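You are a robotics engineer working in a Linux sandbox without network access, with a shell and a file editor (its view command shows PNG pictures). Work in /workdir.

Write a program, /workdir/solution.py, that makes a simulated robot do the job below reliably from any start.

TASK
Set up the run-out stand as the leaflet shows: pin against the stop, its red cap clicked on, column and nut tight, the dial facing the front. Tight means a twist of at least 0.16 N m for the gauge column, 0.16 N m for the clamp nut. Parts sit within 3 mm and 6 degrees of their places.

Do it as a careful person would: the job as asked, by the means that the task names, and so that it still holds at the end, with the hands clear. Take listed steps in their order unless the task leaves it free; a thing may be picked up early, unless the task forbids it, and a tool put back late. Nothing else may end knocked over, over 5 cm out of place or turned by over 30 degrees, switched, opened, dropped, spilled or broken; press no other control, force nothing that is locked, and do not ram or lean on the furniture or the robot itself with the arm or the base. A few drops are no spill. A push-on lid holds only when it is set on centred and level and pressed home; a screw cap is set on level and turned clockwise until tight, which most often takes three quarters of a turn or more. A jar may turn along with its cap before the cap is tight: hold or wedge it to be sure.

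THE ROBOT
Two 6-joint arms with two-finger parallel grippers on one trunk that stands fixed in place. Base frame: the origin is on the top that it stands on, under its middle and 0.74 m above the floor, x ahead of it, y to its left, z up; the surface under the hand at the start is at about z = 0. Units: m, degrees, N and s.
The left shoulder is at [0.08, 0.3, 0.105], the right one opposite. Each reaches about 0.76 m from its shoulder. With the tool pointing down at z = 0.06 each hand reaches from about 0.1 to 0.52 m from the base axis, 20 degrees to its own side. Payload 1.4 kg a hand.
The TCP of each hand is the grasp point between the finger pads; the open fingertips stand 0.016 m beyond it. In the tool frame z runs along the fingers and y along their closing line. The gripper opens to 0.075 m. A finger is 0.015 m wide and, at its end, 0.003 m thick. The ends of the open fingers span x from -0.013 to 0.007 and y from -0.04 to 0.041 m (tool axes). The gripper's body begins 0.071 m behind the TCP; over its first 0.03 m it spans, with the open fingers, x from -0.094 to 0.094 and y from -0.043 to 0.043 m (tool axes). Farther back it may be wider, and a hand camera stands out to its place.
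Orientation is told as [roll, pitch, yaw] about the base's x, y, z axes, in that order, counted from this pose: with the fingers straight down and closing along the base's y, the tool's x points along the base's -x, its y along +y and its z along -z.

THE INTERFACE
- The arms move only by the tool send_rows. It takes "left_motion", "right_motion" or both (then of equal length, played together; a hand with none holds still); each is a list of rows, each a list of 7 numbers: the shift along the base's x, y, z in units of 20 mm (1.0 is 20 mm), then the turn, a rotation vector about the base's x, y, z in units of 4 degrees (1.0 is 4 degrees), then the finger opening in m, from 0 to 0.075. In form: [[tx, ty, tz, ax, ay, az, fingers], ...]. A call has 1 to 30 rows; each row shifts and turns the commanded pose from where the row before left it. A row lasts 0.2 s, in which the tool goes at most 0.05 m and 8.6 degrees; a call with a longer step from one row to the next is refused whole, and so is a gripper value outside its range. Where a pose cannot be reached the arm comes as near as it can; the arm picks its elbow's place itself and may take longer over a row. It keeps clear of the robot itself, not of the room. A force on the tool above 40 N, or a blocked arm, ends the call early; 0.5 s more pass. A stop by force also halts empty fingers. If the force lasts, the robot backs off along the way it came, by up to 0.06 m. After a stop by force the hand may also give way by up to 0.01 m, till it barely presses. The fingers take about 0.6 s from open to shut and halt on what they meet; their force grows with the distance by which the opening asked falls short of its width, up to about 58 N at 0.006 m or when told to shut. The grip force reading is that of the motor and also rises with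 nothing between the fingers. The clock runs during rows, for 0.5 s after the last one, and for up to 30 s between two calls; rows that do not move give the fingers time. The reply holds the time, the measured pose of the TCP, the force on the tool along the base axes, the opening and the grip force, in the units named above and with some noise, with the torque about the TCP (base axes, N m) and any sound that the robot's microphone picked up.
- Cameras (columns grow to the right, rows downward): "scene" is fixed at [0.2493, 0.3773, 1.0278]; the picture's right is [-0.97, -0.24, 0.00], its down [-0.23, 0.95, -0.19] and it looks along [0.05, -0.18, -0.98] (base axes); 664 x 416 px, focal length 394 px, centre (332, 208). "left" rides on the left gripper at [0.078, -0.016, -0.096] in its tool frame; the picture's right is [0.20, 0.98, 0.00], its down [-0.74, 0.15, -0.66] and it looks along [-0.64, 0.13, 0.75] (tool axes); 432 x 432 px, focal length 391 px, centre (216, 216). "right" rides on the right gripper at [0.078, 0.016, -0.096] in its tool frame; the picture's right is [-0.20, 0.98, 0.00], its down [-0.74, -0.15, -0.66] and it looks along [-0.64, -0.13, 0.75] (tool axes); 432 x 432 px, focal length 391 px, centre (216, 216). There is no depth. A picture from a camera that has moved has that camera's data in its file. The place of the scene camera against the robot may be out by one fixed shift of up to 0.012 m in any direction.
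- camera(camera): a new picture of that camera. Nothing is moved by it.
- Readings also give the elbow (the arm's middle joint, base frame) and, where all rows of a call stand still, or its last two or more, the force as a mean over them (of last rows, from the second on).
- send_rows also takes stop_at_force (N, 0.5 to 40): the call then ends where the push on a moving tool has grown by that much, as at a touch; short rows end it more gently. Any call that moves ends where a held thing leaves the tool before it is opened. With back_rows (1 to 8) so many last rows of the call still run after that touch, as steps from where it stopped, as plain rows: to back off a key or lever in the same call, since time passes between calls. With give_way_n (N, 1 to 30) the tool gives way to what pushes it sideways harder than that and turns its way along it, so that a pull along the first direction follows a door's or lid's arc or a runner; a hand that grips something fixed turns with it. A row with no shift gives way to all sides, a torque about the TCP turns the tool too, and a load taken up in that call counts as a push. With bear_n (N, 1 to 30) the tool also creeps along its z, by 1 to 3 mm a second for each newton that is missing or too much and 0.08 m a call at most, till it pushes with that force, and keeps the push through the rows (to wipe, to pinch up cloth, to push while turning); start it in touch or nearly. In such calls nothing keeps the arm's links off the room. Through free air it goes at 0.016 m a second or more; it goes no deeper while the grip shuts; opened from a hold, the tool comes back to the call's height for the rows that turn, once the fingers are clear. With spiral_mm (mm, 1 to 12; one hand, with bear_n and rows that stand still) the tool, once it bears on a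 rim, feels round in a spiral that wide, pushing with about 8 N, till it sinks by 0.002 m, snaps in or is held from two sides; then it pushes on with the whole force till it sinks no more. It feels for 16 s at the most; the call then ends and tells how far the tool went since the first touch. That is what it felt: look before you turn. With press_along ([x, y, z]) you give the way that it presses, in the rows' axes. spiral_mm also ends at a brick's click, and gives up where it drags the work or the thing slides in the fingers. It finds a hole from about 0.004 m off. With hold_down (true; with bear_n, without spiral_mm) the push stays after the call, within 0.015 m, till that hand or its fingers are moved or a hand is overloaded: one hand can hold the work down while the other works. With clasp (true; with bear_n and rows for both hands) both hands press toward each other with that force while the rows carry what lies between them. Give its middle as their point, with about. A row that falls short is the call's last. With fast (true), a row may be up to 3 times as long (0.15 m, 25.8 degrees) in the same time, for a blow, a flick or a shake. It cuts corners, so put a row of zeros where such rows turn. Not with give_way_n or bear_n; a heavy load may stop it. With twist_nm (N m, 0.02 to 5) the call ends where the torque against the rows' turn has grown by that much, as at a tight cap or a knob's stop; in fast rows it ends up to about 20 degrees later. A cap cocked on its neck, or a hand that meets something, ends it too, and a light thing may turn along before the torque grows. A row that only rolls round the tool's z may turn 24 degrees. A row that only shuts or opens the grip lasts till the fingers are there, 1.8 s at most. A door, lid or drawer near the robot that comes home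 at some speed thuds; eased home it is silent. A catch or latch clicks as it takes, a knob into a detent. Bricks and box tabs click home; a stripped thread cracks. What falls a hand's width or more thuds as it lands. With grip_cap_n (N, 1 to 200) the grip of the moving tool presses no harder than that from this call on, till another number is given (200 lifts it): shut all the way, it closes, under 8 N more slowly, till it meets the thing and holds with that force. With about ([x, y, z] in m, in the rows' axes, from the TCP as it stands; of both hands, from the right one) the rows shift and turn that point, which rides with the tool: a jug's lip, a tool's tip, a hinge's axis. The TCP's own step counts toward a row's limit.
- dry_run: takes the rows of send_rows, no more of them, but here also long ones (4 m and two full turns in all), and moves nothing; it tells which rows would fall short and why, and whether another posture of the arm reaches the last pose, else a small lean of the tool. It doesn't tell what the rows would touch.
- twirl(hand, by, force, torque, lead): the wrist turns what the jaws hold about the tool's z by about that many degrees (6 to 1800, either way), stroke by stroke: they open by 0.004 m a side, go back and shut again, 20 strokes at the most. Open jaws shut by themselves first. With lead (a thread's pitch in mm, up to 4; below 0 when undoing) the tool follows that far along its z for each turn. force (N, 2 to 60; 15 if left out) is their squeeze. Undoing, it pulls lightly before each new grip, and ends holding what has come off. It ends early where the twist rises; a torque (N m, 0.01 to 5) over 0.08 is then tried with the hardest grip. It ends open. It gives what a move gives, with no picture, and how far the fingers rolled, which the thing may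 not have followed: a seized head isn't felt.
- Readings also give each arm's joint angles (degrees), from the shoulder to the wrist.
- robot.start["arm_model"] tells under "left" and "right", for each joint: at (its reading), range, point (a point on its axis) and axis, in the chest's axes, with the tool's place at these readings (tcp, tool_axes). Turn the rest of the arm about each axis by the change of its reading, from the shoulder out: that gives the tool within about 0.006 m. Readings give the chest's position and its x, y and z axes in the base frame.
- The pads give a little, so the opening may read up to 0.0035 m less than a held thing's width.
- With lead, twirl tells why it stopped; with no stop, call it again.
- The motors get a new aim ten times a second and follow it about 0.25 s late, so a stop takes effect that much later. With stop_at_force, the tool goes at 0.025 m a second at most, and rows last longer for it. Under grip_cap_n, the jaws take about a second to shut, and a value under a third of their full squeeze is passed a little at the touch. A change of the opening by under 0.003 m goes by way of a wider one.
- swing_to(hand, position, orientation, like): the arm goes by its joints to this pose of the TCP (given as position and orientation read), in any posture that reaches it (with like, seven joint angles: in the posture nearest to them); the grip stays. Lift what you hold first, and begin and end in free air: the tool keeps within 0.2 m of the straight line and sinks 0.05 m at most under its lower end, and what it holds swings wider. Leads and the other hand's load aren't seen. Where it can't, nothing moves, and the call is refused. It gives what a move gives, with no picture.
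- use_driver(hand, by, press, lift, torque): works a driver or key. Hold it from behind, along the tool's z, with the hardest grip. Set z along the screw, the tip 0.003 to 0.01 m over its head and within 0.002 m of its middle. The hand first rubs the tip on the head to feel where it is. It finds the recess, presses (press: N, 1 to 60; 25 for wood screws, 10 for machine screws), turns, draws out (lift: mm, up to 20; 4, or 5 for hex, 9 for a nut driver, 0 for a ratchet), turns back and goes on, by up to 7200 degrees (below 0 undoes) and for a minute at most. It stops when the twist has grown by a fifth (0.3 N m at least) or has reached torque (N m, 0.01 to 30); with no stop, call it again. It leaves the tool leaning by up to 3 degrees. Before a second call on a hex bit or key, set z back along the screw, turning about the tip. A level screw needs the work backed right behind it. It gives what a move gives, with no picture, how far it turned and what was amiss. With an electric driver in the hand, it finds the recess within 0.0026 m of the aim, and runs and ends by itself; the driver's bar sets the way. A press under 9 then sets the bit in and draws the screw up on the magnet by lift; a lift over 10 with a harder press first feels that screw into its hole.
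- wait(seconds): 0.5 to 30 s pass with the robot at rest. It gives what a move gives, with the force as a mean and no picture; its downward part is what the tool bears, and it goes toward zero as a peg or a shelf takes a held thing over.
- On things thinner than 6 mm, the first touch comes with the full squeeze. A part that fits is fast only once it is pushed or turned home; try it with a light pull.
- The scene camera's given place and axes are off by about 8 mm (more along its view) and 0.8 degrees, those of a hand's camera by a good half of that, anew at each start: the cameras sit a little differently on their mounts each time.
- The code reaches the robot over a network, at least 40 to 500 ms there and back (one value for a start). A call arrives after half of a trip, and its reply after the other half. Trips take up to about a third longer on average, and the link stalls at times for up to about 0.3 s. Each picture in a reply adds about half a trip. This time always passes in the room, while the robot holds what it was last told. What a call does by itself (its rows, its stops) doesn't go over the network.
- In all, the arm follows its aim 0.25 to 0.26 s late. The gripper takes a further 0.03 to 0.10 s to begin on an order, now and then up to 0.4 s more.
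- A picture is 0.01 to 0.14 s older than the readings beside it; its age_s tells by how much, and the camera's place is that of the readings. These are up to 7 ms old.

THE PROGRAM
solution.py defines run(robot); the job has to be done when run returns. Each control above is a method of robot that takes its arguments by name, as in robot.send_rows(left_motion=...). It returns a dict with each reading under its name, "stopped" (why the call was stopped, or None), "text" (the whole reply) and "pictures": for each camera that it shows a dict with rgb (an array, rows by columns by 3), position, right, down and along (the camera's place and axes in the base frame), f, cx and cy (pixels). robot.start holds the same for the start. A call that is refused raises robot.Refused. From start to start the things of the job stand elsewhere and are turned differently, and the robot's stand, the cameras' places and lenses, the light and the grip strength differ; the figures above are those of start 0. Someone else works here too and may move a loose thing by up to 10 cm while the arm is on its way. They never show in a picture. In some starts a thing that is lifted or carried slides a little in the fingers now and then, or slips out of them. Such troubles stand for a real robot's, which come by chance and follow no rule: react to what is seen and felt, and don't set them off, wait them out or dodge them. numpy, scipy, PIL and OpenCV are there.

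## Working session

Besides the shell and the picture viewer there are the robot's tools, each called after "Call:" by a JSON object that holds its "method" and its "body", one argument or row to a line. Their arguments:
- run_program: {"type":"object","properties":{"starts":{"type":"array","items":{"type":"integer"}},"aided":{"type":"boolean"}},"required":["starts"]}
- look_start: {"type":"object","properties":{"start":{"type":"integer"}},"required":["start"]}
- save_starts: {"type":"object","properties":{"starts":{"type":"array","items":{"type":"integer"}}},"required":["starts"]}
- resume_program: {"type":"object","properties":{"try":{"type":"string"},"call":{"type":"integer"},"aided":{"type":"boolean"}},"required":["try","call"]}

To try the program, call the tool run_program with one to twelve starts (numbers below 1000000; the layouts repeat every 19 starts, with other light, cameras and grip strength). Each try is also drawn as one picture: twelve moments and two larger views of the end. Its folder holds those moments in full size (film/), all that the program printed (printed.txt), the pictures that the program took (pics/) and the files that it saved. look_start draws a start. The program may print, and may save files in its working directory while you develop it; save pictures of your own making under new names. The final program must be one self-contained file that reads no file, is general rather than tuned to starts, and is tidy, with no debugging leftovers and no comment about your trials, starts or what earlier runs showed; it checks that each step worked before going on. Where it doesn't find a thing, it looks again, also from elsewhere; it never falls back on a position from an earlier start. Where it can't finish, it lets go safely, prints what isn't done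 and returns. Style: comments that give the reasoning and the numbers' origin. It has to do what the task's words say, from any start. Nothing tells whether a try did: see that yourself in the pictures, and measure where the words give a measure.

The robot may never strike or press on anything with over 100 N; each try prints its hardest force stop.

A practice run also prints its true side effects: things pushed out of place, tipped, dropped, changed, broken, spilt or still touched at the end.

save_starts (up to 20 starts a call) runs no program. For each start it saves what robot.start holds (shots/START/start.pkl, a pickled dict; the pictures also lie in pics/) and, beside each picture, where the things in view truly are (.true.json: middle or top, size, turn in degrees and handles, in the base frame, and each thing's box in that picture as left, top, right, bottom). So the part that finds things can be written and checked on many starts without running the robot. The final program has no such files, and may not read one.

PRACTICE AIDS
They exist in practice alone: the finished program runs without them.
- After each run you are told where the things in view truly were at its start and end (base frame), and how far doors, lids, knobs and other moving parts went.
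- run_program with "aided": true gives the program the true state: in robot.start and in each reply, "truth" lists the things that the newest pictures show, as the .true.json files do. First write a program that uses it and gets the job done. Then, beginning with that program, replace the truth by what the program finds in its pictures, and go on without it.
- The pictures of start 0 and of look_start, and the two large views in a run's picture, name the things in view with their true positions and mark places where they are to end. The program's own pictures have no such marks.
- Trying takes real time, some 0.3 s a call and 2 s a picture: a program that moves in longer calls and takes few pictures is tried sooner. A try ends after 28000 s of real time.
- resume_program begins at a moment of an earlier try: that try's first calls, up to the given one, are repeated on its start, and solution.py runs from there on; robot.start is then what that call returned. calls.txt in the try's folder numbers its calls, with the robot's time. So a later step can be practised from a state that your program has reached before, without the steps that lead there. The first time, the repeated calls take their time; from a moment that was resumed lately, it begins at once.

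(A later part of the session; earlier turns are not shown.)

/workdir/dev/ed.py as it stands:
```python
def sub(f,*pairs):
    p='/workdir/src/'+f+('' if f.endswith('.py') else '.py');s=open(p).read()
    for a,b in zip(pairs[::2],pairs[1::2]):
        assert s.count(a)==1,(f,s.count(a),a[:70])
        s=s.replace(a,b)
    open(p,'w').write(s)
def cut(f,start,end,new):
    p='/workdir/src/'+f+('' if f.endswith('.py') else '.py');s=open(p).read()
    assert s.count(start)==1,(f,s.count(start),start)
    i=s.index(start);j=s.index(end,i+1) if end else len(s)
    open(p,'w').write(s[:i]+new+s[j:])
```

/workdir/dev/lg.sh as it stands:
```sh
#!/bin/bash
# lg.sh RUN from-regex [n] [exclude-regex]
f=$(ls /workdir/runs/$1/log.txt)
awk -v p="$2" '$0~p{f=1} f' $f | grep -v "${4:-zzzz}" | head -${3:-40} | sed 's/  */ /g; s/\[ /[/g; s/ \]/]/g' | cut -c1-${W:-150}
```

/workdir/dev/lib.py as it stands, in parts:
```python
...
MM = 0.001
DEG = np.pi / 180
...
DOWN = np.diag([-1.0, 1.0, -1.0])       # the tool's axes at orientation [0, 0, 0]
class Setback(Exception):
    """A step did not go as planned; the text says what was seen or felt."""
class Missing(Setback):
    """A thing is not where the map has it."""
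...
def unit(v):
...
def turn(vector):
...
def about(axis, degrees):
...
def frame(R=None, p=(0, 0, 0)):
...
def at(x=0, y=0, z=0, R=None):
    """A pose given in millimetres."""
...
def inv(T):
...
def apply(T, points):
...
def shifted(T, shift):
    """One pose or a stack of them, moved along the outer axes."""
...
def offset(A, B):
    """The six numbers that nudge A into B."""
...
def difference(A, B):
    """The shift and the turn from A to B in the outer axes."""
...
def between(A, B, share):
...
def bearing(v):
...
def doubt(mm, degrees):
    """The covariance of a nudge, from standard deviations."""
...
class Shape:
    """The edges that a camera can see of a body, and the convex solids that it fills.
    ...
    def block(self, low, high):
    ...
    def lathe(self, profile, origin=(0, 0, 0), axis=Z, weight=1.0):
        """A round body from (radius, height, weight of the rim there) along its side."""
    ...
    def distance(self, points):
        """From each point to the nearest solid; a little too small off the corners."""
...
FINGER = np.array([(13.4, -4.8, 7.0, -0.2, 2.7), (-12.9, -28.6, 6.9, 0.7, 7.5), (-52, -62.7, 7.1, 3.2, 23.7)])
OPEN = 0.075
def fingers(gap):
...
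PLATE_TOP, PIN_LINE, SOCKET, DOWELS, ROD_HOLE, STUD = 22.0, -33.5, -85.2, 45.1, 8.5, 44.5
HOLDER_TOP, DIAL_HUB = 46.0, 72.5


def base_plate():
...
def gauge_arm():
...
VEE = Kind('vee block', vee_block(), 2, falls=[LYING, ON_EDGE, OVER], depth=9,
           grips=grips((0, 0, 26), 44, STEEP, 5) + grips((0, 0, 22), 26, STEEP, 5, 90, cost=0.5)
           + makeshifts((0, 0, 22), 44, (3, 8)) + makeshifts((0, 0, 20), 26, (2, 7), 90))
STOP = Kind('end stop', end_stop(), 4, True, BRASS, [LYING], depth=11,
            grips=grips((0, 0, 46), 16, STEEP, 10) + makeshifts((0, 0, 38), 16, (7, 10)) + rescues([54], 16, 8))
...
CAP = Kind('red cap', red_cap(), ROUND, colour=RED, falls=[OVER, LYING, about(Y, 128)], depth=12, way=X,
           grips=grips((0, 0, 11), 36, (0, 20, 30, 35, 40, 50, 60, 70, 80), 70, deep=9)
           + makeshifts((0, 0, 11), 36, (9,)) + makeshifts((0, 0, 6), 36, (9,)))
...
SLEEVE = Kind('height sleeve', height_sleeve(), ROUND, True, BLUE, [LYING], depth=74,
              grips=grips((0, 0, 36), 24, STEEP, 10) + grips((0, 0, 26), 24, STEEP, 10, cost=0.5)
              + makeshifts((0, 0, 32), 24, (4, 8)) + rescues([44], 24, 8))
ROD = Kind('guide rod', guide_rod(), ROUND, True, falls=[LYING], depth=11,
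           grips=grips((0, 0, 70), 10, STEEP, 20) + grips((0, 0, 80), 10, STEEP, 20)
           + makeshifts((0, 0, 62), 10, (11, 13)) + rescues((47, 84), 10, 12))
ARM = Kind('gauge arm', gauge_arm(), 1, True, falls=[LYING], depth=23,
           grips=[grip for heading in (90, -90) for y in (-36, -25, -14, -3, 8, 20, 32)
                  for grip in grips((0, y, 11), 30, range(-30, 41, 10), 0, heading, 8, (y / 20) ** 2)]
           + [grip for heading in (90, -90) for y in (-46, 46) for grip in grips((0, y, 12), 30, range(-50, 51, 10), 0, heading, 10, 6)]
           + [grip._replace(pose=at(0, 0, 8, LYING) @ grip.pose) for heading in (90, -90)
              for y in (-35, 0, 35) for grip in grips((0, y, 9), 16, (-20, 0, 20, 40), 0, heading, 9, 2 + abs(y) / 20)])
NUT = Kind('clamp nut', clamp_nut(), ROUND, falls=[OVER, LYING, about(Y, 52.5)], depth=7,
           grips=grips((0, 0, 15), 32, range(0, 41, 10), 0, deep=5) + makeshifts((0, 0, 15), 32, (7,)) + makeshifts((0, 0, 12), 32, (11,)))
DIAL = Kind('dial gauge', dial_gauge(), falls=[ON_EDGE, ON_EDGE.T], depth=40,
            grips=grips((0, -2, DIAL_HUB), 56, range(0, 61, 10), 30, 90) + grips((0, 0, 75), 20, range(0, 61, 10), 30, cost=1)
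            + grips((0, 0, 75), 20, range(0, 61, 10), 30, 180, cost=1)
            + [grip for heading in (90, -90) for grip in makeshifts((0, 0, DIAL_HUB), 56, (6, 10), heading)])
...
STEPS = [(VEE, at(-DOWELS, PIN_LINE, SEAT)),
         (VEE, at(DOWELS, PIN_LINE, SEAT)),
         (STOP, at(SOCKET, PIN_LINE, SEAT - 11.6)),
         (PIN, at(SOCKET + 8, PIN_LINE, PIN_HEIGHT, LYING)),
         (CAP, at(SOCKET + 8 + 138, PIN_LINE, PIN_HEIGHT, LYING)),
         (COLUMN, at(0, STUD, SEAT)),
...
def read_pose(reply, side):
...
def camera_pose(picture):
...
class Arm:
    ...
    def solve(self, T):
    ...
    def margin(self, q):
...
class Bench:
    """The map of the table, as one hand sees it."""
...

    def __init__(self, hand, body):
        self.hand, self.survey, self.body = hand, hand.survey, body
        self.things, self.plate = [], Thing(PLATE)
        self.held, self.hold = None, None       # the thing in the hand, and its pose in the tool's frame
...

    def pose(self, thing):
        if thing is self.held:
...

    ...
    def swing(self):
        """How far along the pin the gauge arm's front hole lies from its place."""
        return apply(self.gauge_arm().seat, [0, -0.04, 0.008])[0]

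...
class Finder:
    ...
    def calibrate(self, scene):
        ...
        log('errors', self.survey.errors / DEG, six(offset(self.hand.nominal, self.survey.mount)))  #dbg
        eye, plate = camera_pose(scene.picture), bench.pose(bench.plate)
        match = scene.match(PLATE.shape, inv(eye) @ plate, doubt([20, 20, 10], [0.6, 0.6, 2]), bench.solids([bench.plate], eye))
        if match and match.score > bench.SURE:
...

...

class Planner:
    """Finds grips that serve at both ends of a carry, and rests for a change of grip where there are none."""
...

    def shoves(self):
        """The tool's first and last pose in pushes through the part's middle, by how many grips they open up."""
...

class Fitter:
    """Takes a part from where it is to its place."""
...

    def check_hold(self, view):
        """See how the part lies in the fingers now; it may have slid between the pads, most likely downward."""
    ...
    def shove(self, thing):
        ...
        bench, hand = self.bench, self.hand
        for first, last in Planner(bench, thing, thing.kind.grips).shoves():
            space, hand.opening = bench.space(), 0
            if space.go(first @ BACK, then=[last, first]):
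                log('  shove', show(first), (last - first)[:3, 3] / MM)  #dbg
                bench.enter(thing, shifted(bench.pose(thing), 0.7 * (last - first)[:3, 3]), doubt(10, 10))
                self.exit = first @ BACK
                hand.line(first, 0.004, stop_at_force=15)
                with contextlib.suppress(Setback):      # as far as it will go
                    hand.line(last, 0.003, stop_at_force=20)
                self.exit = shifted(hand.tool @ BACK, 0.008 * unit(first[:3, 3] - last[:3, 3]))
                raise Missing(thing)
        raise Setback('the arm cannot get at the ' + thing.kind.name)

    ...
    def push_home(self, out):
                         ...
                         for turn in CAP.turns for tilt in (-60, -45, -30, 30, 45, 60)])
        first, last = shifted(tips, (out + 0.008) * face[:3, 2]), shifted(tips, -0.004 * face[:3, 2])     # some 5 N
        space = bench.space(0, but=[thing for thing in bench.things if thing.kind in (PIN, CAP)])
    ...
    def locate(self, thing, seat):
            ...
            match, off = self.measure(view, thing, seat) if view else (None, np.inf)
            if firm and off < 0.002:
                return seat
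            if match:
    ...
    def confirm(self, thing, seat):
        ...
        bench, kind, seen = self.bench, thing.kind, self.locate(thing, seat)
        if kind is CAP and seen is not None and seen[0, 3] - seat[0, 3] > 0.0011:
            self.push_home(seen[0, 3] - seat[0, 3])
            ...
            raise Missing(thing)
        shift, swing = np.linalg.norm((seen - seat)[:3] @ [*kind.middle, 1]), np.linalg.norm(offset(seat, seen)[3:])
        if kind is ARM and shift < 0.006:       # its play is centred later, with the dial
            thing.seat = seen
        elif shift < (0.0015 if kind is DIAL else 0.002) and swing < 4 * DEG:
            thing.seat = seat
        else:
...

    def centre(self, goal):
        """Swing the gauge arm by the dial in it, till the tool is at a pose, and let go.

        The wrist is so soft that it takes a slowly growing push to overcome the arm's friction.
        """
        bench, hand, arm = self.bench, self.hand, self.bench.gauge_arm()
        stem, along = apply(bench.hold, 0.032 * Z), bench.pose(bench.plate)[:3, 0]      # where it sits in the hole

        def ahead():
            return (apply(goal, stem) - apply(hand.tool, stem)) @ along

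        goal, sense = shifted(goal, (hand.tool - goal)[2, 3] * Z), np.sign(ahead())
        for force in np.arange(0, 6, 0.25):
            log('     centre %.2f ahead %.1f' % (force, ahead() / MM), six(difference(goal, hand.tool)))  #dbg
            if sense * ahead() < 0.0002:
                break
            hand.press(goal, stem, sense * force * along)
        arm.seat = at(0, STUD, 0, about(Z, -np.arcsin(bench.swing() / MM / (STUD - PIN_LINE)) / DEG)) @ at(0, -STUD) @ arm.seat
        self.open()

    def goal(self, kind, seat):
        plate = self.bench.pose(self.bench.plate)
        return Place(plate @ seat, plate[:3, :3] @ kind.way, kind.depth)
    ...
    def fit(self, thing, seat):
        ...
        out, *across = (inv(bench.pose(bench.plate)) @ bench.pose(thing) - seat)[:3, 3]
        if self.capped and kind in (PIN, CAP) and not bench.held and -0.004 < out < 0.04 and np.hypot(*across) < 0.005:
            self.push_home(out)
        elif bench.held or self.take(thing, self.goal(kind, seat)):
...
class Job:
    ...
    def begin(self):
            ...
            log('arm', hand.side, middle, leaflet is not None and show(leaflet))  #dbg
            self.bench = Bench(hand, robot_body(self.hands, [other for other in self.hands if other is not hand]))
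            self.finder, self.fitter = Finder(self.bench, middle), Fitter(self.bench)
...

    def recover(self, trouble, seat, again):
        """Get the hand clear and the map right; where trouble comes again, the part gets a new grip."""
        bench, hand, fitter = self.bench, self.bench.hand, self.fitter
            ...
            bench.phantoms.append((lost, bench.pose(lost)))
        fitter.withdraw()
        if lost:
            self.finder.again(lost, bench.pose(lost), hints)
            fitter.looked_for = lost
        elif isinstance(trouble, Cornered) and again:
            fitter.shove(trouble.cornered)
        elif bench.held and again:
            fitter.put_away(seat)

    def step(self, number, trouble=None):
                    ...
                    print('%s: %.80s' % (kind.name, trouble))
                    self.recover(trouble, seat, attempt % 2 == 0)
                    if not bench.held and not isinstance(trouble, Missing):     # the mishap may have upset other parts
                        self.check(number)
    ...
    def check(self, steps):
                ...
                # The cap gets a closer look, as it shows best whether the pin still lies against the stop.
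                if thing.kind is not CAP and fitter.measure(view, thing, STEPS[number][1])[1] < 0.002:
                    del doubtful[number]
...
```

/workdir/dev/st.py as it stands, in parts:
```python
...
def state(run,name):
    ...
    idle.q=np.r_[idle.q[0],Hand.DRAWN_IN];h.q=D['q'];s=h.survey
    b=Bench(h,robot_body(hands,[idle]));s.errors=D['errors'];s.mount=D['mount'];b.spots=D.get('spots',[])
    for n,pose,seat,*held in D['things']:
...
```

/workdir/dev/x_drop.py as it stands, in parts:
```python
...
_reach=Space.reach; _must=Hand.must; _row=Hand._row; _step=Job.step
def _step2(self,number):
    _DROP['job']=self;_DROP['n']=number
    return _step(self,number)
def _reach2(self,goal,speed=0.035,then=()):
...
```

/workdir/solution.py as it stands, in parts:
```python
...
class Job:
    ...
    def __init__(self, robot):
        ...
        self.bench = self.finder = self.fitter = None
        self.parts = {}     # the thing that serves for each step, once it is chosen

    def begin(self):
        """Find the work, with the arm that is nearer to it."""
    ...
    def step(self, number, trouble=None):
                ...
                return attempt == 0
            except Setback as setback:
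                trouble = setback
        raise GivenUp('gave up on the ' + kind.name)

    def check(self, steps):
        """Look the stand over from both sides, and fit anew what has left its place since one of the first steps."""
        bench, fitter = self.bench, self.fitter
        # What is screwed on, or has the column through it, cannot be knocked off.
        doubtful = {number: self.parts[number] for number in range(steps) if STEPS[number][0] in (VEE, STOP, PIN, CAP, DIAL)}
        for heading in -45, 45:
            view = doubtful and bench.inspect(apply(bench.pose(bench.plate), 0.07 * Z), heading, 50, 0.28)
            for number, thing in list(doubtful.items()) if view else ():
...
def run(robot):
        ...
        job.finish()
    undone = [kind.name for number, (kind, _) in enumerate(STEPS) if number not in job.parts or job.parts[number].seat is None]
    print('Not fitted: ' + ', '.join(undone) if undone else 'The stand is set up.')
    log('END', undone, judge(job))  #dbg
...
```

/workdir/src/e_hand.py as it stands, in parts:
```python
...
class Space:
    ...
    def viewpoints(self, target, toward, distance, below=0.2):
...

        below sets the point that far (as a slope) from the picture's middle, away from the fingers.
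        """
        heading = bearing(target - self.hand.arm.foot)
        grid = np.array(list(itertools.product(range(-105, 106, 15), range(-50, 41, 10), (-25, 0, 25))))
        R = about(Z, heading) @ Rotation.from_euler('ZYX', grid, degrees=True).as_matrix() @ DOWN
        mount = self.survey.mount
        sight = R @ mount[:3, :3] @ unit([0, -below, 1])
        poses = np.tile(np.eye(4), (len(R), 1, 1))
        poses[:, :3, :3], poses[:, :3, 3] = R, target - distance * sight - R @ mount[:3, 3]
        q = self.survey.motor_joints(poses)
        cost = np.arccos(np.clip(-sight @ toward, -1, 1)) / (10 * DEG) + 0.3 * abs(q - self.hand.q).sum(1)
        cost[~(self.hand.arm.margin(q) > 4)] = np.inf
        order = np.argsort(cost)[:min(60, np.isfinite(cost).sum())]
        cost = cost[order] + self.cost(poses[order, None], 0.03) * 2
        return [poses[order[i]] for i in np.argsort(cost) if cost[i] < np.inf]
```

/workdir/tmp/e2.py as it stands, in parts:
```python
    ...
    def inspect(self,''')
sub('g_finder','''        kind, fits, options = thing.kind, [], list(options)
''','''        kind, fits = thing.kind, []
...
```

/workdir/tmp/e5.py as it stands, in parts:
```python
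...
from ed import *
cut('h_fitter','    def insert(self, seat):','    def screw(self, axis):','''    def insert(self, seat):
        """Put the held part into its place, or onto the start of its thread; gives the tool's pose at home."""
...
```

```bash
cd /workdir; python - <<'E'
import sys; sys.path.insert(0,'dev')
from ed import *
cut('h_fitter','    def shoves(self):','class Fitter:','''    def pushed(self, point, way):
        """The poses that the part passes on the table while a fingertip takes a point of it along a way."""
        poses, step = [self.bench.pose(self.thing)], way / 6
        for _ in range(6):
            middle = apply(poses[-1], self.kind.balance)
            lever = (apply(poses[-1] @ inv(poses[0]), point) - middle) * [1, 1, 0]
            # The table's friction resists a turn as if it acted at some 0.6 of the part's radius.
            spin = np.cross(lever, step) / (lever @ lever + (0.6 * self.kind.radius) ** 2)
            poses.append(frame(turn(spin), middle + step - np.cross(spin, lever)) @ shifted(poses[-1], -middle))
        return poses

    def shoves(self):
        """Pushes that open up grips, the surest first: the tool's first and last pose, and where the part ends."""
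        bench, shape, pose = self.bench, self.kind.shape, self.bench.pose(self.thing)
        points, middle = shape_balls(shape, pose)[:, :3], apply(pose, self.kind.balance)
        floor, around, beside, options = max(0, points[:, 2].min()), bench.space(0), self.space(0), []
        points[:, 2] = np.maximum(points[:, 2], floor + 0.012)      # so that what it lies on counts as no obstacle
        along = unit(max(pose[:3, :3].T, key=lambda axis: np.ptp(points[:, :2] @ axis[:2])) * [1, 1, 0])
        tips = np.array([frame(about(Z, bearing(middle - bench.hand.arm.foot)) @ about(Y, -lean) @ about(Z, roll) @ DOWN)
                         for roll in range(-90, 91, 30) for lean in (0, 20, 40)]) @ at(0, 0, -FINGER[0, 0])
        for heading, end, length in itertools.product(range(0, 360, 30), (-0.35, 0, 0.35), (0.02, 0.035, 0.05)):
            way = about(Z, heading) @ along
            ray = middle + end * np.ptp(points @ along) * along - np.arange(0.1, 0, -0.001)[:, None] * way
            gaps = shape.distance(apply(inv(pose), ray))
            i = (gaps < 0.001).argmax()
            first = shifted(tips, [*(ray[i] - 0.014 * way)[:2], floor + 0.006])
            last = shifted(first, (0.011 + length) * way)
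            costs = around.cost(np.stack([first @ BACK, first @ at(0, 0, -20), first], 1), 0.004)
            costs += beside.cost(np.stack([(first + last) / 2, last, last @ BACK], 1), 0.004)
            if i < 4 or costs.min() == np.inf:
                continue
            # The fingertip may meet it 4 mm to either side, and slides along a face that it meets at a slant.
            tracks = [self.pushed(ray[i] + side * np.cross(Z, way), length * way) for side in (-0.004, 0.004)]
            room = [beside.obstacles.distance(apply(T @ inv(pose), points)).min() for track in tracks for T in track]
            if min(room) > min(room[0], 0.003) - 0.001:
                grips = min(np.exp(-self.access(Place(track[-1]), PLAY).min(1) / 3).sum() for track in tracks)
                costs += 30 * length - 2 * np.log(min(grips, 6) + 0.001) + 6 * (1 - (gaps[i - 4] - gaps[i]) / 0.004)
                options += [(costs[j], first[j], last[j], between(tracks[0][-1], tracks[1][-1], 0.5)) for j in np.argsort(costs)[:4]]
        return [option[1:] for option in sorted(options, key=lambda option: option[0])[:60] if option[0] < np.inf]


''')
sub('h_fitter','''        for first, last in Planner(bench, thing, thing.kind.grips).shoves():''','''        for first, last, lying in Planner(bench, thing, thing.kind.grips).shoves():''',
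'''                log('  shove', show(first), (last - first)[:3, 3] / MM)  #dbg
                bench.enter(thing, shifted(bench.pose(thing), 0.7 * (last - first)[:3, 3]), doubt(10, 10))
                self.exit = first @ BACK
                hand.line(first, 0.004, stop_at_force=15)
                with contextlib.suppress(Setback):      # as far as it will go
                    hand.line(last, 0.003, stop_at_force=20)
                self.exit = shifted(hand.tool @ BACK, 0.008 * unit(first[:3, 3] - last[:3, 3]))
                raise Missing(thing)
''','''                log('  shove', show(bench.pose(thing)), show(first), (last - first)[:3, 3] / MM, show(lying))  #dbg
                self.exit = first @ BACK
                hand.line(shifted(first, 0.003 * Z), 0.004)
                hand.settle(first, within=0.001, tries=2)
                with contextlib.suppress(Setback):      # as far as it will go
                    hand.line(last, 0.003, stop_at_force=25)
                bench.enter(thing, lying, doubt(10, 10))
                self.exit = shifted(hand.tool @ BACK, 0.008 * unit(first[:3, 3] - last[:3, 3]))
                return self.withdraw()
''')
sub('e_hand','''        cost[~(self.hand.arm.margin(q) > 4)] = np.inf
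        order = np.argsort(cost)[:min(60, np.isfinite(cost).sum())]
        cost = cost[order] + self.cost(poses[order, None], 0.03) * 2
        return [poses[order[i]] for i in np.argsort(cost) if cost[i] < np.inf]''','''        cost += np.where(self.hand.arm.margin(q) > 4, 2 * self.cost(poses[:, None], 0.03), np.inf)
        return [poses[i] for i in np.argsort(cost) if cost[i] < np.inf]''')
E
python dev/build.py --lib; cat > dev/t49.py <<'E'
from st import *
lib.log=lambda *a:0
b,D=state('029_start18','state_08_0');sp=b.space(OPEN)
t0=time.time();n=0
for y in range(80,461,20):
    row=''
    for d in (0.2,0.28,0.35):
        for x in range(0,221,20):
            t=np.array([x*MM,y*MM,0.02]);toward=about(Z,bearing(b.hand.arm.foot-t)-30)@about(Y,35)@Z;n+=1
            V=sp.viewpoints(t,toward,d)
            row+='.' if b.body.distance(t)<0 else '-' if not V else str(min(9,len(V)))
        row+='   '
    print('%3d'%y,row,flush=True)
print((time.time()-t0)/n)
E
cd tmp; python ../dev/t49.py
```

```text
 80 999999999999   999999999999   1-----147999   
100 999999999999   999999999999   ---------469   
120 999999999999   999999999999   ----------16   
140 999999999999   532223599999   ------------   
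160 999999999999   -------25999   ------------   
180 999999999999   --------1499   ------------   
200 99...9999999   --...----159   --...-------   
220 93...7999999   --...-----29   --...-------   
240 1-...-499999   --...------5   --...-------   
260 --...--79999   --...------3   --...-------   
280 --...--39999   --...------2   --...-------   
300 --...--29999   --...------2   --...-------   
320 --...--49999   --...------2   --...-------   
340 --...--99999   --...------3   --...-------   
360 1-...-699999   --...------5   --...-------   
380 95...9999999   --...-----29   --...-------   
400 99...9999999   --...----159   --...-------   
420 999999999999   --------1499   ------------   
440 999999999999   -------25999   ------------   
460 999999999999   532223599999   ------------   
0.013147870699564615
```

```bash
cd /workdir; python - <<'E'
import sys; sys.path.insert(0,'dev')
from ed import *
sub('e_hand','''        below sets the point that far (as a slope) from the picture's middle, away from the fingers.
        """
        heading = bearing(target - self.hand.arm.foot)
        grid = np.array(list(itertools.product(range(-105, 106, 15), range(-50, 41, 10), (-25, 0, 25))))
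        R = about(Z, heading) @ Rotation.from_euler('ZYX', grid, degrees=True).as_matrix() @ DOWN
''','''        below sets the point that far (as a slope) from the picture's middle, away from the fingers.
        Near the arm's own foot there is only room for a look from closer by.
        """
        heading = bearing(target - self.hand.arm.foot)
        grid = np.array(list(itertools.product(range(-105, 106, 15), range(-50, 41, 10), (-25, 0, 25), (1, 0.8, 0.62))))
        R, closer = about(Z, heading) @ Rotation.from_euler('ZYX', grid[:, :3], degrees=True).as_matrix() @ DOWN, grid[:, 3]
''','''R, target - distance * sight - R @ mount[:3, 3]''','''R, target - distance * closer[:, None] * sight - R @ mount[:3, 3]''',
'''+ 0.3 * abs(q - self.hand.q).sum(1)
''','''+ 0.3 * abs(q - self.hand.q).sum(1) + 20 * (1 - closer)
''')
E
python dev/build.py --lib; cd tmp; sed -i 's/(0.2,0.28,0.35)/(0.25,0.28)/' ../dev/t49.py; python ../dev/t49.py
cat > ../dev/t39.py <<'E'
from st import *
lib.log=lambda *a:0
b,D=state('025_start18','state_08_0');kind=ARM;thing=[t for t in b.things if t.kind is kind][0];F=Fitter(b)
b.things=[t for t in b.things if t.kind is not NUT]
goal=F.goal(kind,dict(STEPS)[kind]);rng=np.random.default_rng(int(sys.argv[1]))
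foot=Shape().block((22,199,0),(98,401,22)).lathe([(55,0,0),(55,60,0)])
cases=[(31,122,100),(128,182,127),(74,136,105),(100,95,161),(59,143,163),(75,106,146),(84,164,143),(81,135,167),(108,181,170),(115,167,136),(75,140,140),(113,188,152)] if sys.argv[1]=='0' else []
while len(cases)<int(sys.argv[2]):
    c=(rng.uniform(20,110),rng.uniform(90,230),rng.uniform(135,190));pose=frame(about(Z,c[2]),[c[0]*MM,c[1]*MM,0])
    if foot.distance(shape_balls(kind.shape,pose)[:,:3]).min()>0.002: cases.append(c)
for c in cases:
    pose=frame(about(Z,c[2]),[c[0]*MM,c[1]*MM,0]);out=[];t0=time.time()
    for k in range(5):
        b.survey.poses[thing.key]=pose;pl=Planner(b,thing,kind.grips)
        least=np.array([pl.access(Place(pose),p)+3*(p<PLAY) for p in(PLAY,.35*PLAY)]).min((0,2))
        if least.min()<np.inf:
            g=(least+pl.liking).argmin();out.append('PICK n=%d cost %.1f'%(np.isfinite(least).sum(),least[g]));break
        S=pl.shoves()
        if not S: out.append('STUCK');break
        d=(S[0][1]-S[0][0])[:3,3];d=d-0.011*unit(d);tip=apply(inv(pose),apply(S[0][0],[0,0,0.0134]))/MM;pose=S[0][2]
        out.append('shove %s at %s -> %s %.0f'%((d[:2]/MM).round(),tip[:2].round(),(pose[:2,3]/MM).round(),bearing(pose[:3,0])%360))
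    print(np.round(c),*out,'%.0fs'%(time.time()-t0),flush=True)
E
python ../dev/t39.py 0 36
```

```text
 80 999999999999   999999999999   
100 999999999999   999999999999   
120 999999999999   999999999999   
140 999999999999   999999999999   
160 999999999999   999999999999   
180 999999999999   999999999999   
200 99...9999999   99...9999999   
220 99...9999999   99...9999999   
240 96...4999999   99...9999999   
260 92...1999999   97...4999999   
280 8-...-999999   92...-999999   
300 3-...1999999   91...2999999   
320 7-...1999999   6-...6999999   
340 3-...2999999   81...9999999   
360 94...6999999   99...9999999   
380 99...9999999   99...9999999   
400 99...9999999   99...9999999   
420 999999999999   999999999999   
440 999999999999   999999999999   
460 999999999999   999999999999   
0.07674885789553325
[ 31 122 100] PICK n=60 cost 1.6 0s
[128 182 127] PICK n=33 cost 1.5 0s
[ 74 136 105] PICK n=63 cost 1.6 0s
[100  95 161] PICK n=17 cost 2.4 0s
[ 59 143 163] shove [ 48. -15.] at [30. 38.] -> [ 81. 140.] 203 PICK n=41 cost 1.2 4s
[ 75 106 146] PICK n=16 cost 2.7 0s
[ 84 164 143] shove [-50.   6.] at [-28.  22.] -> [ 54. 161.] 104 PICK n=11 cost 1.8 4s
[ 81 135 167] shove [34. -8.] at [30.  0.] -> [115. 127.] 167 PICK n=15 cost 1.5 6s
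[108 181 170] shove [20. -3.] at [30. 38.] -> [118. 183.] 186 PICK n=9 cost 2.1 4s
[115 167 136] PICK n=31 cost 2.2 0s
[ 75 140 140] PICK n=10 cost 2.1 0s
[113 188 152] PICK n=2 cost 8.5 0s
[ 77. 128. 137.] PICK n=19 cost 2.8 0s
[ 97.  95. 175.] PICK n=5 cost 4.8 0s
[ 82. 144. 142.] PICK n=13 cost 2.2 0s
[ 73. 137. 157.] shove [ 46. -20.] at [30. -0.] -> [119. 118.] 157 PICK n=57 cost 1.3 6s
[100. 122. 169.] PICK n=3 cost 2.2 0s
[ 50. 111. 160.] shove [-47.  17.] at [-30.  38.] -> [ 31. 122.] 120 PICK n=14 cost 3.4 6s
[ 92. 122. 138.] PICK n=44 cost 2.1 0s
[ 56. 118. 140.] PICK n=11 cost 2.7 0s
[ 72. 132. 172.] shove [-50.   7.] at [-30. -38.] -> [ 50. 132.] 212 PICK n=20 cost 3.2 6s
[104. 106. 175.] PICK n=11 cost 1.9 0s
[ 94. 157. 148.] PICK n=8 cost 3.5 0s
[ 71. 126. 148.] PICK n=2 cost 8.9 0s
[100. 122. 142.] PICK n=48 cost 2.1 0s
[106. 142. 165.] PICK n=4 cost 4.3 0s
[ 21. 141. 139.] shove [-27.  23.] at [-30.  38.] -> [ 12. 154.] 111 PICK n=24 cost 1.7 5s
[ 79. 128. 174.] shove [50. -6.] at [30.  0.] -> [128. 123.] 174 PICK n=40 cost 1.3 5s
[105. 108. 183.] PICK n=30 cost 1.2 0s
[ 48. 128. 182.] shove [-20.  -1.] at [-30. -38.] -> [ 39. 124.] 198 PICK n=9 cost 3.1 5s
[ 99. 161. 154.] PICK n=1 cost 11.8 0s
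[110. 134. 145.] PICK n=55 cost 1.8 0s
[ 97. 125. 143.] PICK n=40 cost 2.1 0s
[ 72. 117. 164.] shove [ 48. -14.] at [30.  0.] -> [119. 104.] 164 PICK n=44 cost 1.3 6s
[ 67. 102. 189.] shove [20.  3.] at [30. 38.] -> [ 76. 107.] 205 PICK n=33 cost 2.1 8s
[ 71.  91. 177.] shove [35. -2.] at [ 30. -38.] -> [87. 86.] 149 PICK n=24 cost 2.7 6s
```

```bash
cd /workdir; grep -H -E "located red cap|push home|pushed|located test pin|located end stop" runs/02[59]_start*/log.txt | sed 's/runs.//; s/.log.txt//; s/\[\[.*//; s/_start/ /; s/:\[ *[0-9]*\]//' | cut -c1-120 | awk '{k=$1" "$2} k!=p{print ""} {print; p=k}' | grep -v '^$' | head -90
```

```text
025 8   located red cap 3 [ 0.42  0.04  3.91 -0.05  0.05  0.11] TRUE [ 4.5 -0.1 -0.1]/-90/90 [-111.0, -134.0]
029 1   located red cap 2 [ 0.51 -0.   -0.2   0.53 -0.96 -0.04] TRUE [-0.8 -0.5  0.9]/-90/90 [-113.0, -122.0]
029 1   located red cap 2 [ 0.32  0.17  0.19  0.8  -0.86 -0.12] TRUE [ 0.6 -0.6 -0.1]/-90/90 [-49.0, -122.0]
029 1   located red cap 2 [ 0.33  0.03  0.37  0.72 -0.74  0.06] TRUE [ 0.6 -0.6 -0.1]/-90/90 [-49.0, -122.0]
029 1   located red cap 2 [ 0.1   0.09  0.54  0.65 -0.7  -0.08] TRUE [ 0.6 -0.6 -0.1]/-90/90 [-49.0, -99.0]
029 1   located red cap 2 [ 0.24  0.12  0.6   0.72 -0.64 -0.05] TRUE [ 0.6 -0.6 -0.1]/-90/90 [-49.0, -99.0]
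029 1   located red cap 2 [ 0.14  0.11  0.56  0.64 -0.62 -0.59] TRUE [ 0.6 -0.6 -0.1]/-90/90 [-49.0, -99.0]
029 1   located red cap 2 [ 0.01 -0.1   0.91  0.56 -0.86  0.51] TRUE [ 0.6 -0.6 -0.1]/-90/90 [-49.0, -99.0]
029 10   located red cap 2 [ 0.26 -0.17  1.81  0.44 -2.    0.22] TRUE [ 1.1 -0.7  0.9]/-85/90 [-29.0, -67.0]
029 10   push home 1.8 [-10.   -5.8   2.7] [ 180.   60. -150.]
029 10    pushed [ 3.1 -4.4  0.2]
029 10   located red cap 2 [ 0.33 -0.2  -0.71  0.42 -2.02  0.07] TRUE [-1.1 -0.8  0.9]/-86/90 [-29.0, -67.0]
029 10   located red cap 2 [ 0.31  0.09  0.14  0.89 -0.67 -0.2 ] TRUE [-0.2 -1.2 -0.1]/-88/90 [24.0, -85.0]
029 10   located red cap 2 [ 0.3   0.11  0.09  0.86 -0.75 -0.1 ] TRUE [-0.2 -1.2 -0.1]/-88/90 [24.0, -85.0]
029 11   located red cap 2 [-0.04 -0.11  1.04  0.1  -0.36  0.26] TRUE [ 0.8 -0.7 -0.1]/-90/90 [-120.0, -116.0]
029 11   located red cap 2 [-0.2  -0.2   0.9   0.18 -0.11 -0.4 ] TRUE [ 0.8 -0.7 -0.1]/-90/90 [-3.0, -116.0]
029 11   located red cap 2 [-0.15 -0.26  0.83  0.14  0.08 -0.46] TRUE [ 0.8 -0.7 -0.1]/-90/90 [-3.0, -118.0]
029 11   located red cap 2 [ 0.24  0.17  0.62  0.37 -0.68 -0.01] TRUE [ 0.8 -0.7 -0.1]/-90/90 [-7.0, -92.0]
029 12   located red cap 2 [ 0.34  0.01  0.82  0.8  -1.23  0.04] TRUE [ 0.3 -1.  -0.1]/-90/90 [-134.0, -162.0]
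029 12   located red cap 2 [ 0.2   0.03  1.07  0.74 -1.31 -0.05] TRUE [ 1.1 -0.3 -0.1]/-90/90 [-172.0, -153.0]
029 14   located red cap 2 [ 0.36 -0.04 -0.75  0.62 -2.38 -0.06] TRUE [-1.2  0.9 -0.1]/-90/90 [-60.0, -52.0]
029 14   located red cap 1 [ 0.06 -0.03 -0.21 -0.43  0.53 -0.05] TRUE [ 0.1  0.6 -0.1]/-90/90 [34.0, -67.0]
029 14   located red cap 1 [ 0.08 -0.04 -0.13 -0.28  0.14 -0.  ] TRUE [ 0.1  0.6 -0.1]/-90/90 [34.0, -67.0]
029 14   located red cap 1 [ 0.08 -0.02 -0.16 -0.06  0.07 -0.01] TRUE [ 0.1  0.6 -0.1]/-90/90 [34.0, -67.0]
029 17   located red cap 2 [ 0.39  0.09  0.58  0.4  -1.02  0.07] TRUE [-0.6 -1.1  0.9]/-90/90 [-127.0, -172.0]
029 17   located red cap 2 [-0.07 -0.02  1.21  1.95 -1.47  0.6 ] TRUE [ 0.1 -0.4  0.9]/-90/90 [-46.0, 180.0]
029 17   push home 1.2 [-11.2  -3.    2.7] [ 180.   60. -165.]
029 17    pushed [-3.2 -5.8 -0.6]
029 17   located red cap 2 [ 0.49  0.15 -1.36  0.27 -0.77 -0.03] TRUE [-2.  -1.  -0.1]/-90/90 [-46.0, 180.0]
029 18   located red cap 2 [ 0.34  0.05 -0.21  1.26 -1.2   0.27] TRUE [-1.3 -1.1  0.9]/-90/90 [-122.0, -151.0]
029 18   located red cap 2 [ 0.2   0.13  0.07  1.28 -1.03 -0.11] TRUE [-0.4 -1.5  0.9]/-90/90 [-33.0, -151.0]
029 18   located red cap 2 [ 0.2   0.17  0.06  1.55 -1.16  0.04] TRUE [-0.4 -1.5  0.9]/-90/90 [-33.0, -151.0]
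029 18   located red cap 2 [ 0.23  0.14  0.06  1.2  -1.27 -0.07] TRUE [-0.4 -1.5  0.9]/-90/90 [-33.0, -151.0]
029 18   located red cap 2 [ 0.18  0.12  0.1   1.3  -1.13  0.03] TRUE [-0.4 -1.5  0.9]/-90/90 [-33.0, -151.0]
029 2   located red cap 2 [ 0.43 -0.04  0.07  0.56 -2.02 -0.1 ] TRUE [-0.5 -0.3 -0.1]/-90/90 [-130.0, -159.0]
029 2   located red cap 2 [ 0.25  0.08  0.19  0.35 -0.82 -0.08] TRUE [ 0.8 -0.8 -0.1]/-90/90 [-136.0, 167.0]
029 2   located red cap 2 [ 0.15  0.1   0.24  0.54 -0.79 -0.02] TRUE [ 0.8 -0.8 -0.1]/-90/90 [-136.0, 167.0]
029 5   located red cap 2 [ 0.37  0.17 -0.11  0.63 -0.39 -0.05] TRUE [ 0.1  0.5 -0.1]/-90/90 [-143.0, -167.0]
029 5   located red cap 2 [ 0.25  0.01  0.12  0.33 -0.69  0.06] TRUE [ 0.1  0.5 -0.1]/-90/90 [-148.0, -167.0]
029 5   located red cap 2 [ 0.19  0.02  0.14  0.49 -0.43  0.33] TRUE [ 0.1  0.5 -0.1]/-90/90 [-148.0, -167.0]
029 7   located red cap 2 [ 0.62  0.   -0.42  0.37 -0.89 -0.23] TRUE [-0.4  0.  -0.1]/-90/90 [-155.0, -174.0]
029 7   located red cap 2 [ 0.39  0.17 -0.24  0.75 -0.72  0.22] TRUE [ 0.4 -0.5 -0.1]/-90/90 [-73.0, -174.0]
029 7   located red cap 2 [ 0.31  0.07 -0.05  0.58 -0.65  0.14] TRUE [ 0.4 -0.5 -0.1]/-90/90 [-73.0, -174.0]
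029 7   located red cap 2 [ 0.45  0.2   2.84  0.28  0.24 -0.02] TRUE [ 2.7 -0.7 -0.1]/-90/90 [-76.0, 160.0]
029 7   push home 2.8 [-10.   -5.8   2.7] [180. -60.  30.]
029 7    pushed [-10.9   2.8  11.1]
029 7   located red cap 2 [ 0.58  0.4  -1.31  0.16 -0.1  -0.04] TRUE [-1.8 -0.3 -0.1]/-90/90 [-76.0, 160.0]
029 7   located end stop 3 [ 1.07  0.72 -3.66  0.22 -3.21 -0.9 ] TRUE [-0.3 -1.5  0.3]/-90/4 [-76.0, 160.0]
029 8   located red cap 2 [-0.28  0.11 -0.25 -0.2   0.01 -0.32] TRUE [-0.9 -0.6 -0.1]/-90/90 [-111.0, -134.0]
029 8   located red cap 2 [ 0.18 -0.13  0.23  0.22 -0.17  0.1 ] TRUE [ 0.1 -0.9 -0.1]/-90/90 [10.0, -161.0]
029 9   located red cap 2 [ 0.62 -0.01 -0.48  0.67 -1.56  0.  ] TRUE [-1.4 -0.1 -0.1]/-90/90 [-155.0, -144.0]
029 9   located red cap 2 [ 0.21  0.07 -0.09  0.61 -0.87 -0.16] TRUE [-0.6  0.4 -0.1]/-90/90 [-85.0, -145.0]
```

```bash
cd /workdir; python - <<'E'
import sys; sys.path.insert(0,'dev')
from ed import *
sub('h_fitter',"shifted(tips, -0.004 * face[:3, 2])     # some 5 N","shifted(tips, -0.002 * face[:3, 2])     # more would tilt the stop",
'''seen[0, 3] - seat[0, 3] > 0.0011:''','''seen[0, 3] - seat[0, 3] > 0.0014:''',
'''            if firm and off < 0.002:
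                return seat''','''            if firm and off < give(kind):
                return seat''',
'''        shift, swing = np.linalg.norm((seen - seat)[:3] @ [*kind.middle, 1]), np.linalg.norm(offset(seat, seen)[3:])
        if kind is ARM and shift < 0.006:       # its play is centred later, with the dial
            thing.seat = seen
        elif shift < (0.0015 if kind is DIAL else 0.002) and swing < 4 * DEG:
''','''        shift, swing = (seen - seat)[:3] @ [*kind.middle, 1], np.linalg.norm(offset(seat, seen)[3:])
        # Nothing lies deeper than its seat, and the pin no farther in than the stop lets it.
        shift = np.linalg.norm([max(0, shift[0]) if kind is CAP else shift[0], shift[1], max(0, shift[2])])
        if kind is ARM and shift < 0.006:       # its play is centred later, with the dial
            thing.seat = seen
        elif shift < (0.0018 if kind is DIAL else 0.0025) and swing < 5.5 * DEG:
''',
'''class Planner:''','''def give(kind):
    """How far off a fitted part may look. Those in a socket can only lean a little, or else stand 6 mm too high."""
    return 0.003 if kind in (VEE, STOP, ROD, SLEEVE) else 0.002


class Planner:''',
'''-0.004 < out < 0.04 and np.hypot(*across) < 0.005:
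            self.push_home(out)''','''-0.004 < out < 0.04 and np.hypot(*across) < 0.005:
            self.push_home(max(out, 0))''',
'''            self.withdraw()
            self.check_hold(hand.look())
            if rests == []:''','''            if start.depth and not partly_in:
                self.draw_out(start.depth)
            self.withdraw()
            self.check_hold(hand.look())
            if rests == []:''',
'''    def check_hold(self, view):''','''    def draw_out(self, depth):
        """Lift the held part out of the holder; if it jams and takes the holder along, put both back."""
        hand, gripped, name = self.hand, self.hand.tool, self.bench.held.kind.name
        for rise in 0.012, depth + HOVER:
            hand.line(shifted(gripped, rise * Z), 0.006)
            log('  drawn %.0f' % (rise / MM), hand.force, hand.moment)  #dbg
            if np.linalg.norm(hand.moment[:2]) > 0.22:      # the holder hangs off-centre with 0.4 N m
                hand.line(gripped, 0.003)
                self.open()
                hand.barred.append(hand.q)
                raise Setback('the %s jams in the holder' % name)

    def check_hold(self, view):''')
cut('h_fitter','    def centre(self, goal):','    def goal(self','''    def centre(self, goal):
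        """Swing the gauge arm by the dial in it until it looks straight, and let go with the tool at a pose.

        The wrist is so soft that it takes a slowly growing push to overcome the arm's friction.
        """
        bench, hand, arm = self.bench, self.hand, self.bench.gauge_arm()
        stem, along = apply(bench.hold, 0.032 * Z), bench.pose(bench.plate)[:3, 0]      # where it sits in the hole
        goal, force = shifted(goal, (hand.tool - goal)[2, 3] * Z), 0.0
        for _ in range(20):
            hand.press(goal, stem, force * along)
            match, _ = self.measure(hand.look(), arm, arm.seat)
            # Where the camera does not show the arm, the readings have to do; they miss a dial that tilts in its hole.
            off = apply(match.pose, ARM_FRONT)[0] if match else (apply(hand.tool, stem) - apply(goal, stem)) @ along
            arm.seat = at(0, STUD, 0, about(Z, off / MM / (STUD - PIN_LINE) / DEG)) @ at(0, -STUD) @ dict(STEPS)[ARM]
            log('     centre %.2f off %.1f' % (force, off / MM), bool(match), six(difference(goal, hand.tool)), hand.force, judge_one(bench, ARM))  #dbg
            if abs(off) < 0.0007 or abs(force) > 10:
                break
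            force -= np.sign(off) * np.clip(250 * abs(off), 0.4, 1)     # a newton moves the hand by 2 mm at the most
        hand.line(goal, 0.002)
        self.open()

''')
sub('f_bench','apply(self.gauge_arm().seat, [0, -0.04, 0.008])[0]','apply(self.gauge_arm().seat, ARM_FRONT)[0]',
'''    def __init__(self, hand, body):
        self.hand, self.survey, self.body = hand, hand.survey, body
''','''    def __init__(self, hand, idle):
        self.hand, self.idle, self.survey, self.body = hand, idle, hand.survey, robot_body([hand, idle], [idle])
''',
'''fitter''' if 0 else '''    def pose(self, thing):''','''    def pose(self, thing):''')
sub('b_parts','''HOLDER_TOP, DIAL_HUB = 46.0, 72.5
''','''HOLDER_TOP, DIAL_HUB = 46.0, 72.5
ARM_FRONT = MM * np.array([0, -40, 8])      # the middle of the gauge arm's hole for the dial
''')
sub('g_finder','''        eye, plate = camera_pose(scene.picture), bench.pose(bench.plate)
''','''        # The arm's model is tied to where its tool is read at the start, so the error there shifts the map against the mast.
        start = read_pose(self.hand.robot.start, self.hand.side)
        bench.body = robot_body([self.hand, bench.idle], [bench.idle], (self.survey.tool(self.hand.arm.solve(start)) - start)[0, 3])
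        eye, plate = camera_pose(scene.picture), bench.pose(bench.plate)
''')
sub('i_job','''Bench(hand, robot_body(self.hands, [other for other in self.hands if other is not hand]))''','''Bench(hand, self.hands[hand is self.hands[0]])''',
'''    def recover(self, trouble, seat, again):
        """Get the hand clear and the map right; where trouble comes again, the part gets a new grip."""''',
'''    def recover(self, trouble, seat, attempt):
        """Get the hand clear and the map right; where trouble comes again, the part gets a shove or a new grip."""''',
'''        fitter.withdraw()
        if lost:
            self.finder.again(lost, bench.pose(lost), hints)
            fitter.looked_for = lost
        elif isinstance(trouble, Cornered) and again:
            fitter.shove(trouble.cornered)
        elif bench.held and again:
''','''        fitter.withdraw()
        if isinstance(trouble, Cornered) and attempt > 1:
            lost = trouble.cornered
            fitter.shove(lost)
        if lost:
            self.finder.again(lost, bench.pose(lost), hints)
            fitter.looked_for = lost
        elif bench.held and attempt % 2 == 0:
''',
'''seat, attempt % 2 == 0)
                    if not bench.held and not isinstance(trouble, Missing):     #''','''seat, attempt)
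                    if not bench.held and not isinstance(trouble, (Missing, Cornered)):     #''',
'''[1] < 0.002:''','''[1] < give(thing.kind):''')
E
sed -i 's/b=Bench(h,robot_body(hands,\[idle\]))/b=Bench(h,idle)/' dev/st.py
sed -i 's/def _step2(self,number):/def _step2(self,number,trouble=None):/; s/return _step(self,number)/return _step(self,number,trouble)/' dev/x_drop.py
python dev/build.py --lib; W=170 dev/lg.sh 029_start7 'located end stop' 40
```

```text
[2451] located end stop 3 [1.07 0.72 -3.66 0.22 -3.21 -0.9] TRUE [-0.3 -1.5 0.3]/-90/4 [-76.0, 160.0]
[2451] STEP 2 end stop the end stop does not sit right t=1928
[2456] plate score 0.79 len 655 [-0.04 0.3 -0.34 0.3 -0.03 -0.17] 260
[2456] tempered [-0.2 -0.13 -0.11 0.13 0.03 -0.08]
[2456] seat vee block score 0.88 len 134 off 0.3 [-0.02 0.13 0.05 -0. 0.51 0.06] 261
[2456] plate score 0.79 len 655 [-0.04 0.3 -0.34 0.3 -0.03 -0.17] 262
[2456] tempered [-0.2 -0.13 -0.11 0.13 0.03 -0.08]
[2456] seat vee block score 0.73 len 176 off 0.3 [0.01 0.23 0.28 0.26 -0.39 -0.21] 263
[2456] doubtful []
[2457] plan end stop direct inf
[2458] STEP 2 end stop no grip on the end stop is within reach t=1936
[2460] plate score 0.79 len 657 [-0.03 0.36 -0.27 0.29 -0. -0.15] 264
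[2460] tempered [-0.16 -0.05 -0.03 0.13 0.04 -0.07]
[2460] seat vee block score 0.88 len 135 off 0.4 [0.07 0.12 0.01 -0.07 0.41 -0.15] 265
[2461] plate score 0.79 len 657 [-0.03 0.36 -0.27 0.29 -0. -0.15] 266
[2461] tempered [-0.16 -0.05 -0.03 0.13 0.04 -0.07]
[2461] seat vee block score 0.73 len 175 off 0.4 [0.13 0.2 0.39 0.38 -0.74 -0.17] 267
[2461] doubtful []
[2461] plan end stop direct inf
[2463] STEP 2 end stop no grip on the end stop is within reach t=1940
[2465] STEP 2 end stop the arm cannot get at the end stop t=1940
[2469] plate score 0.79 len 658 [-0.25 0.38 -0.18 0.28 -0.04 -0.05] 268
[2469] tempered [-0.37 -0. 0.04 0.13 0.01 0.]
[2469] seat vee block score 0.88 len 134 off 0.3 [0.02 0.09 -0.06 -0.16 0.44 -0.05] 269
[2469] plate score 0.79 len 658 [-0.25 0.38 -0.18 0.28 -0.04 -0.05] 270
[2469] tempered [-0.37 -0. 0.04 0.13 0.01 0.]
[2470] seat vee block score 0.72 len 175 off 0.3 [0.08 0.17 0.2 0.1 -0.54 -0.22] 271
[2470] doubtful []
[2470] plan end stop direct inf
[2471] STEP 2 end stop no grip on the end stop is within reach t=1947
[2473] STEP 2 end stop the arm cannot get at the end stop t=1947
[2477] plate score 0.79 len 657 [0.24 0.4 -0.24 0.23 -0.05 -0.09] 272
[2477] tempered [0.12 0.03 -0.01 0.11 -0.01 -0.04]
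[2477] seat vee block score 0.89 len 133 off 0.3 [0.12 0.11 -0.01 -0.09 0.23 0.02] 273
[2478] plate score 0.79 len 657 [0.24 0.4 -0.24 0.23 -0.05 -0.09] 274
[2478] tempered [0.12 0.03 -0.01 0.11 -0.01 -0.04]
[2478] seat vee block score 0.73 len 177 off 0.3 [0.17 0.14 0.28 0.11 -0.65 -0.32] 275
[2478] doubtful []
[2478] plan end stop direct inf
[2480] STEP 2 end stop no grip on the end stop is within reach t=1953
```

```bash
cd /workdir; python - <<'E'
import sys; sys.path.insert(0,'dev')
from ed import *
sub('i_job','''            except Setback as setback:
                trouble = setback
        raise GivenUp''','''            except Setback as setback:
                trouble = setback
            if isinstance(trouble, Cornered) and alike(kind, bench.pose(thing), bench.pose(bench.plate) @ seat, 0.008):
                thing.seat = seat       # it is built in, and a shove would upset the rest
                self.askew.add(number)
                return False
        raise GivenUp''',
'''        self.parts = {}     # the thing that serves for each step, once it is chosen
''','''        self.parts = {}     # the thing that serves for each step, once it is chosen
        self.askew = set()  # the steps whose parts look a little off and cannot be taken out again
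''',
'''        doubtful = {number: self.parts[number] for number in range(steps) if STEPS[number][0] in (VEE, STOP, PIN, CAP, DIAL)}
''','''        doubtful = {number: self.parts[number] for number in range(steps)
                    if STEPS[number][0] in (VEE, STOP, PIN, CAP, DIAL) and number not in self.askew}
''',
'''    undone = [kind.name for number, (kind, _) in enumerate(STEPS) if number not in job.parts or job.parts[number].seat is None]
    print('Not fitted: ' +''','''    done = {number for number, thing in job.parts.items() if thing.seat is not None} - job.askew
    undone = [kind.name for number, (kind, _) in enumerate(STEPS) if number not in done]
    print('Not in place: ' +''')
E
python dev/build.py; python -c "import ast;ast.parse(open('solution.py').read())"; cd tmp; python ../dev/t39.py 0 6
```

```text
[ 31 122 100] PICK n=60 cost 1.6 0s
[128 182 127] PICK n=33 cost 1.5 0s
[ 74 136 105] PICK n=63 cost 1.6 0s
[100  95 161] PICK n=17 cost 2.4 0s
[ 59 143 163] shove [ 48. -15.] at [30. 38.] -> [ 81. 140.] 203 PICK n=41 cost 1.2 3s
[ 75 106 146] PICK n=16 cost 2.7 0s
[ 84 164 143] shove [-50.   6.] at [-28.  22.] -> [ 54. 161.] 104 PICK n=11 cost 1.8 3s
[ 81 135 167] shove [34. -8.] at [30.  0.] -> [115. 127.] 167 PICK n=15 cost 1.5 4s
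[108 181 170] shove [20. -3.] at [30. 38.] -> [118. 183.] 186 PICK n=9 cost 2.1 2s
[115 167 136] PICK n=31 cost 2.2 0s
[ 75 140 140] PICK n=10 cost 2.1 0s
[113 188 152] PICK n=2 cost 8.5 0s
```

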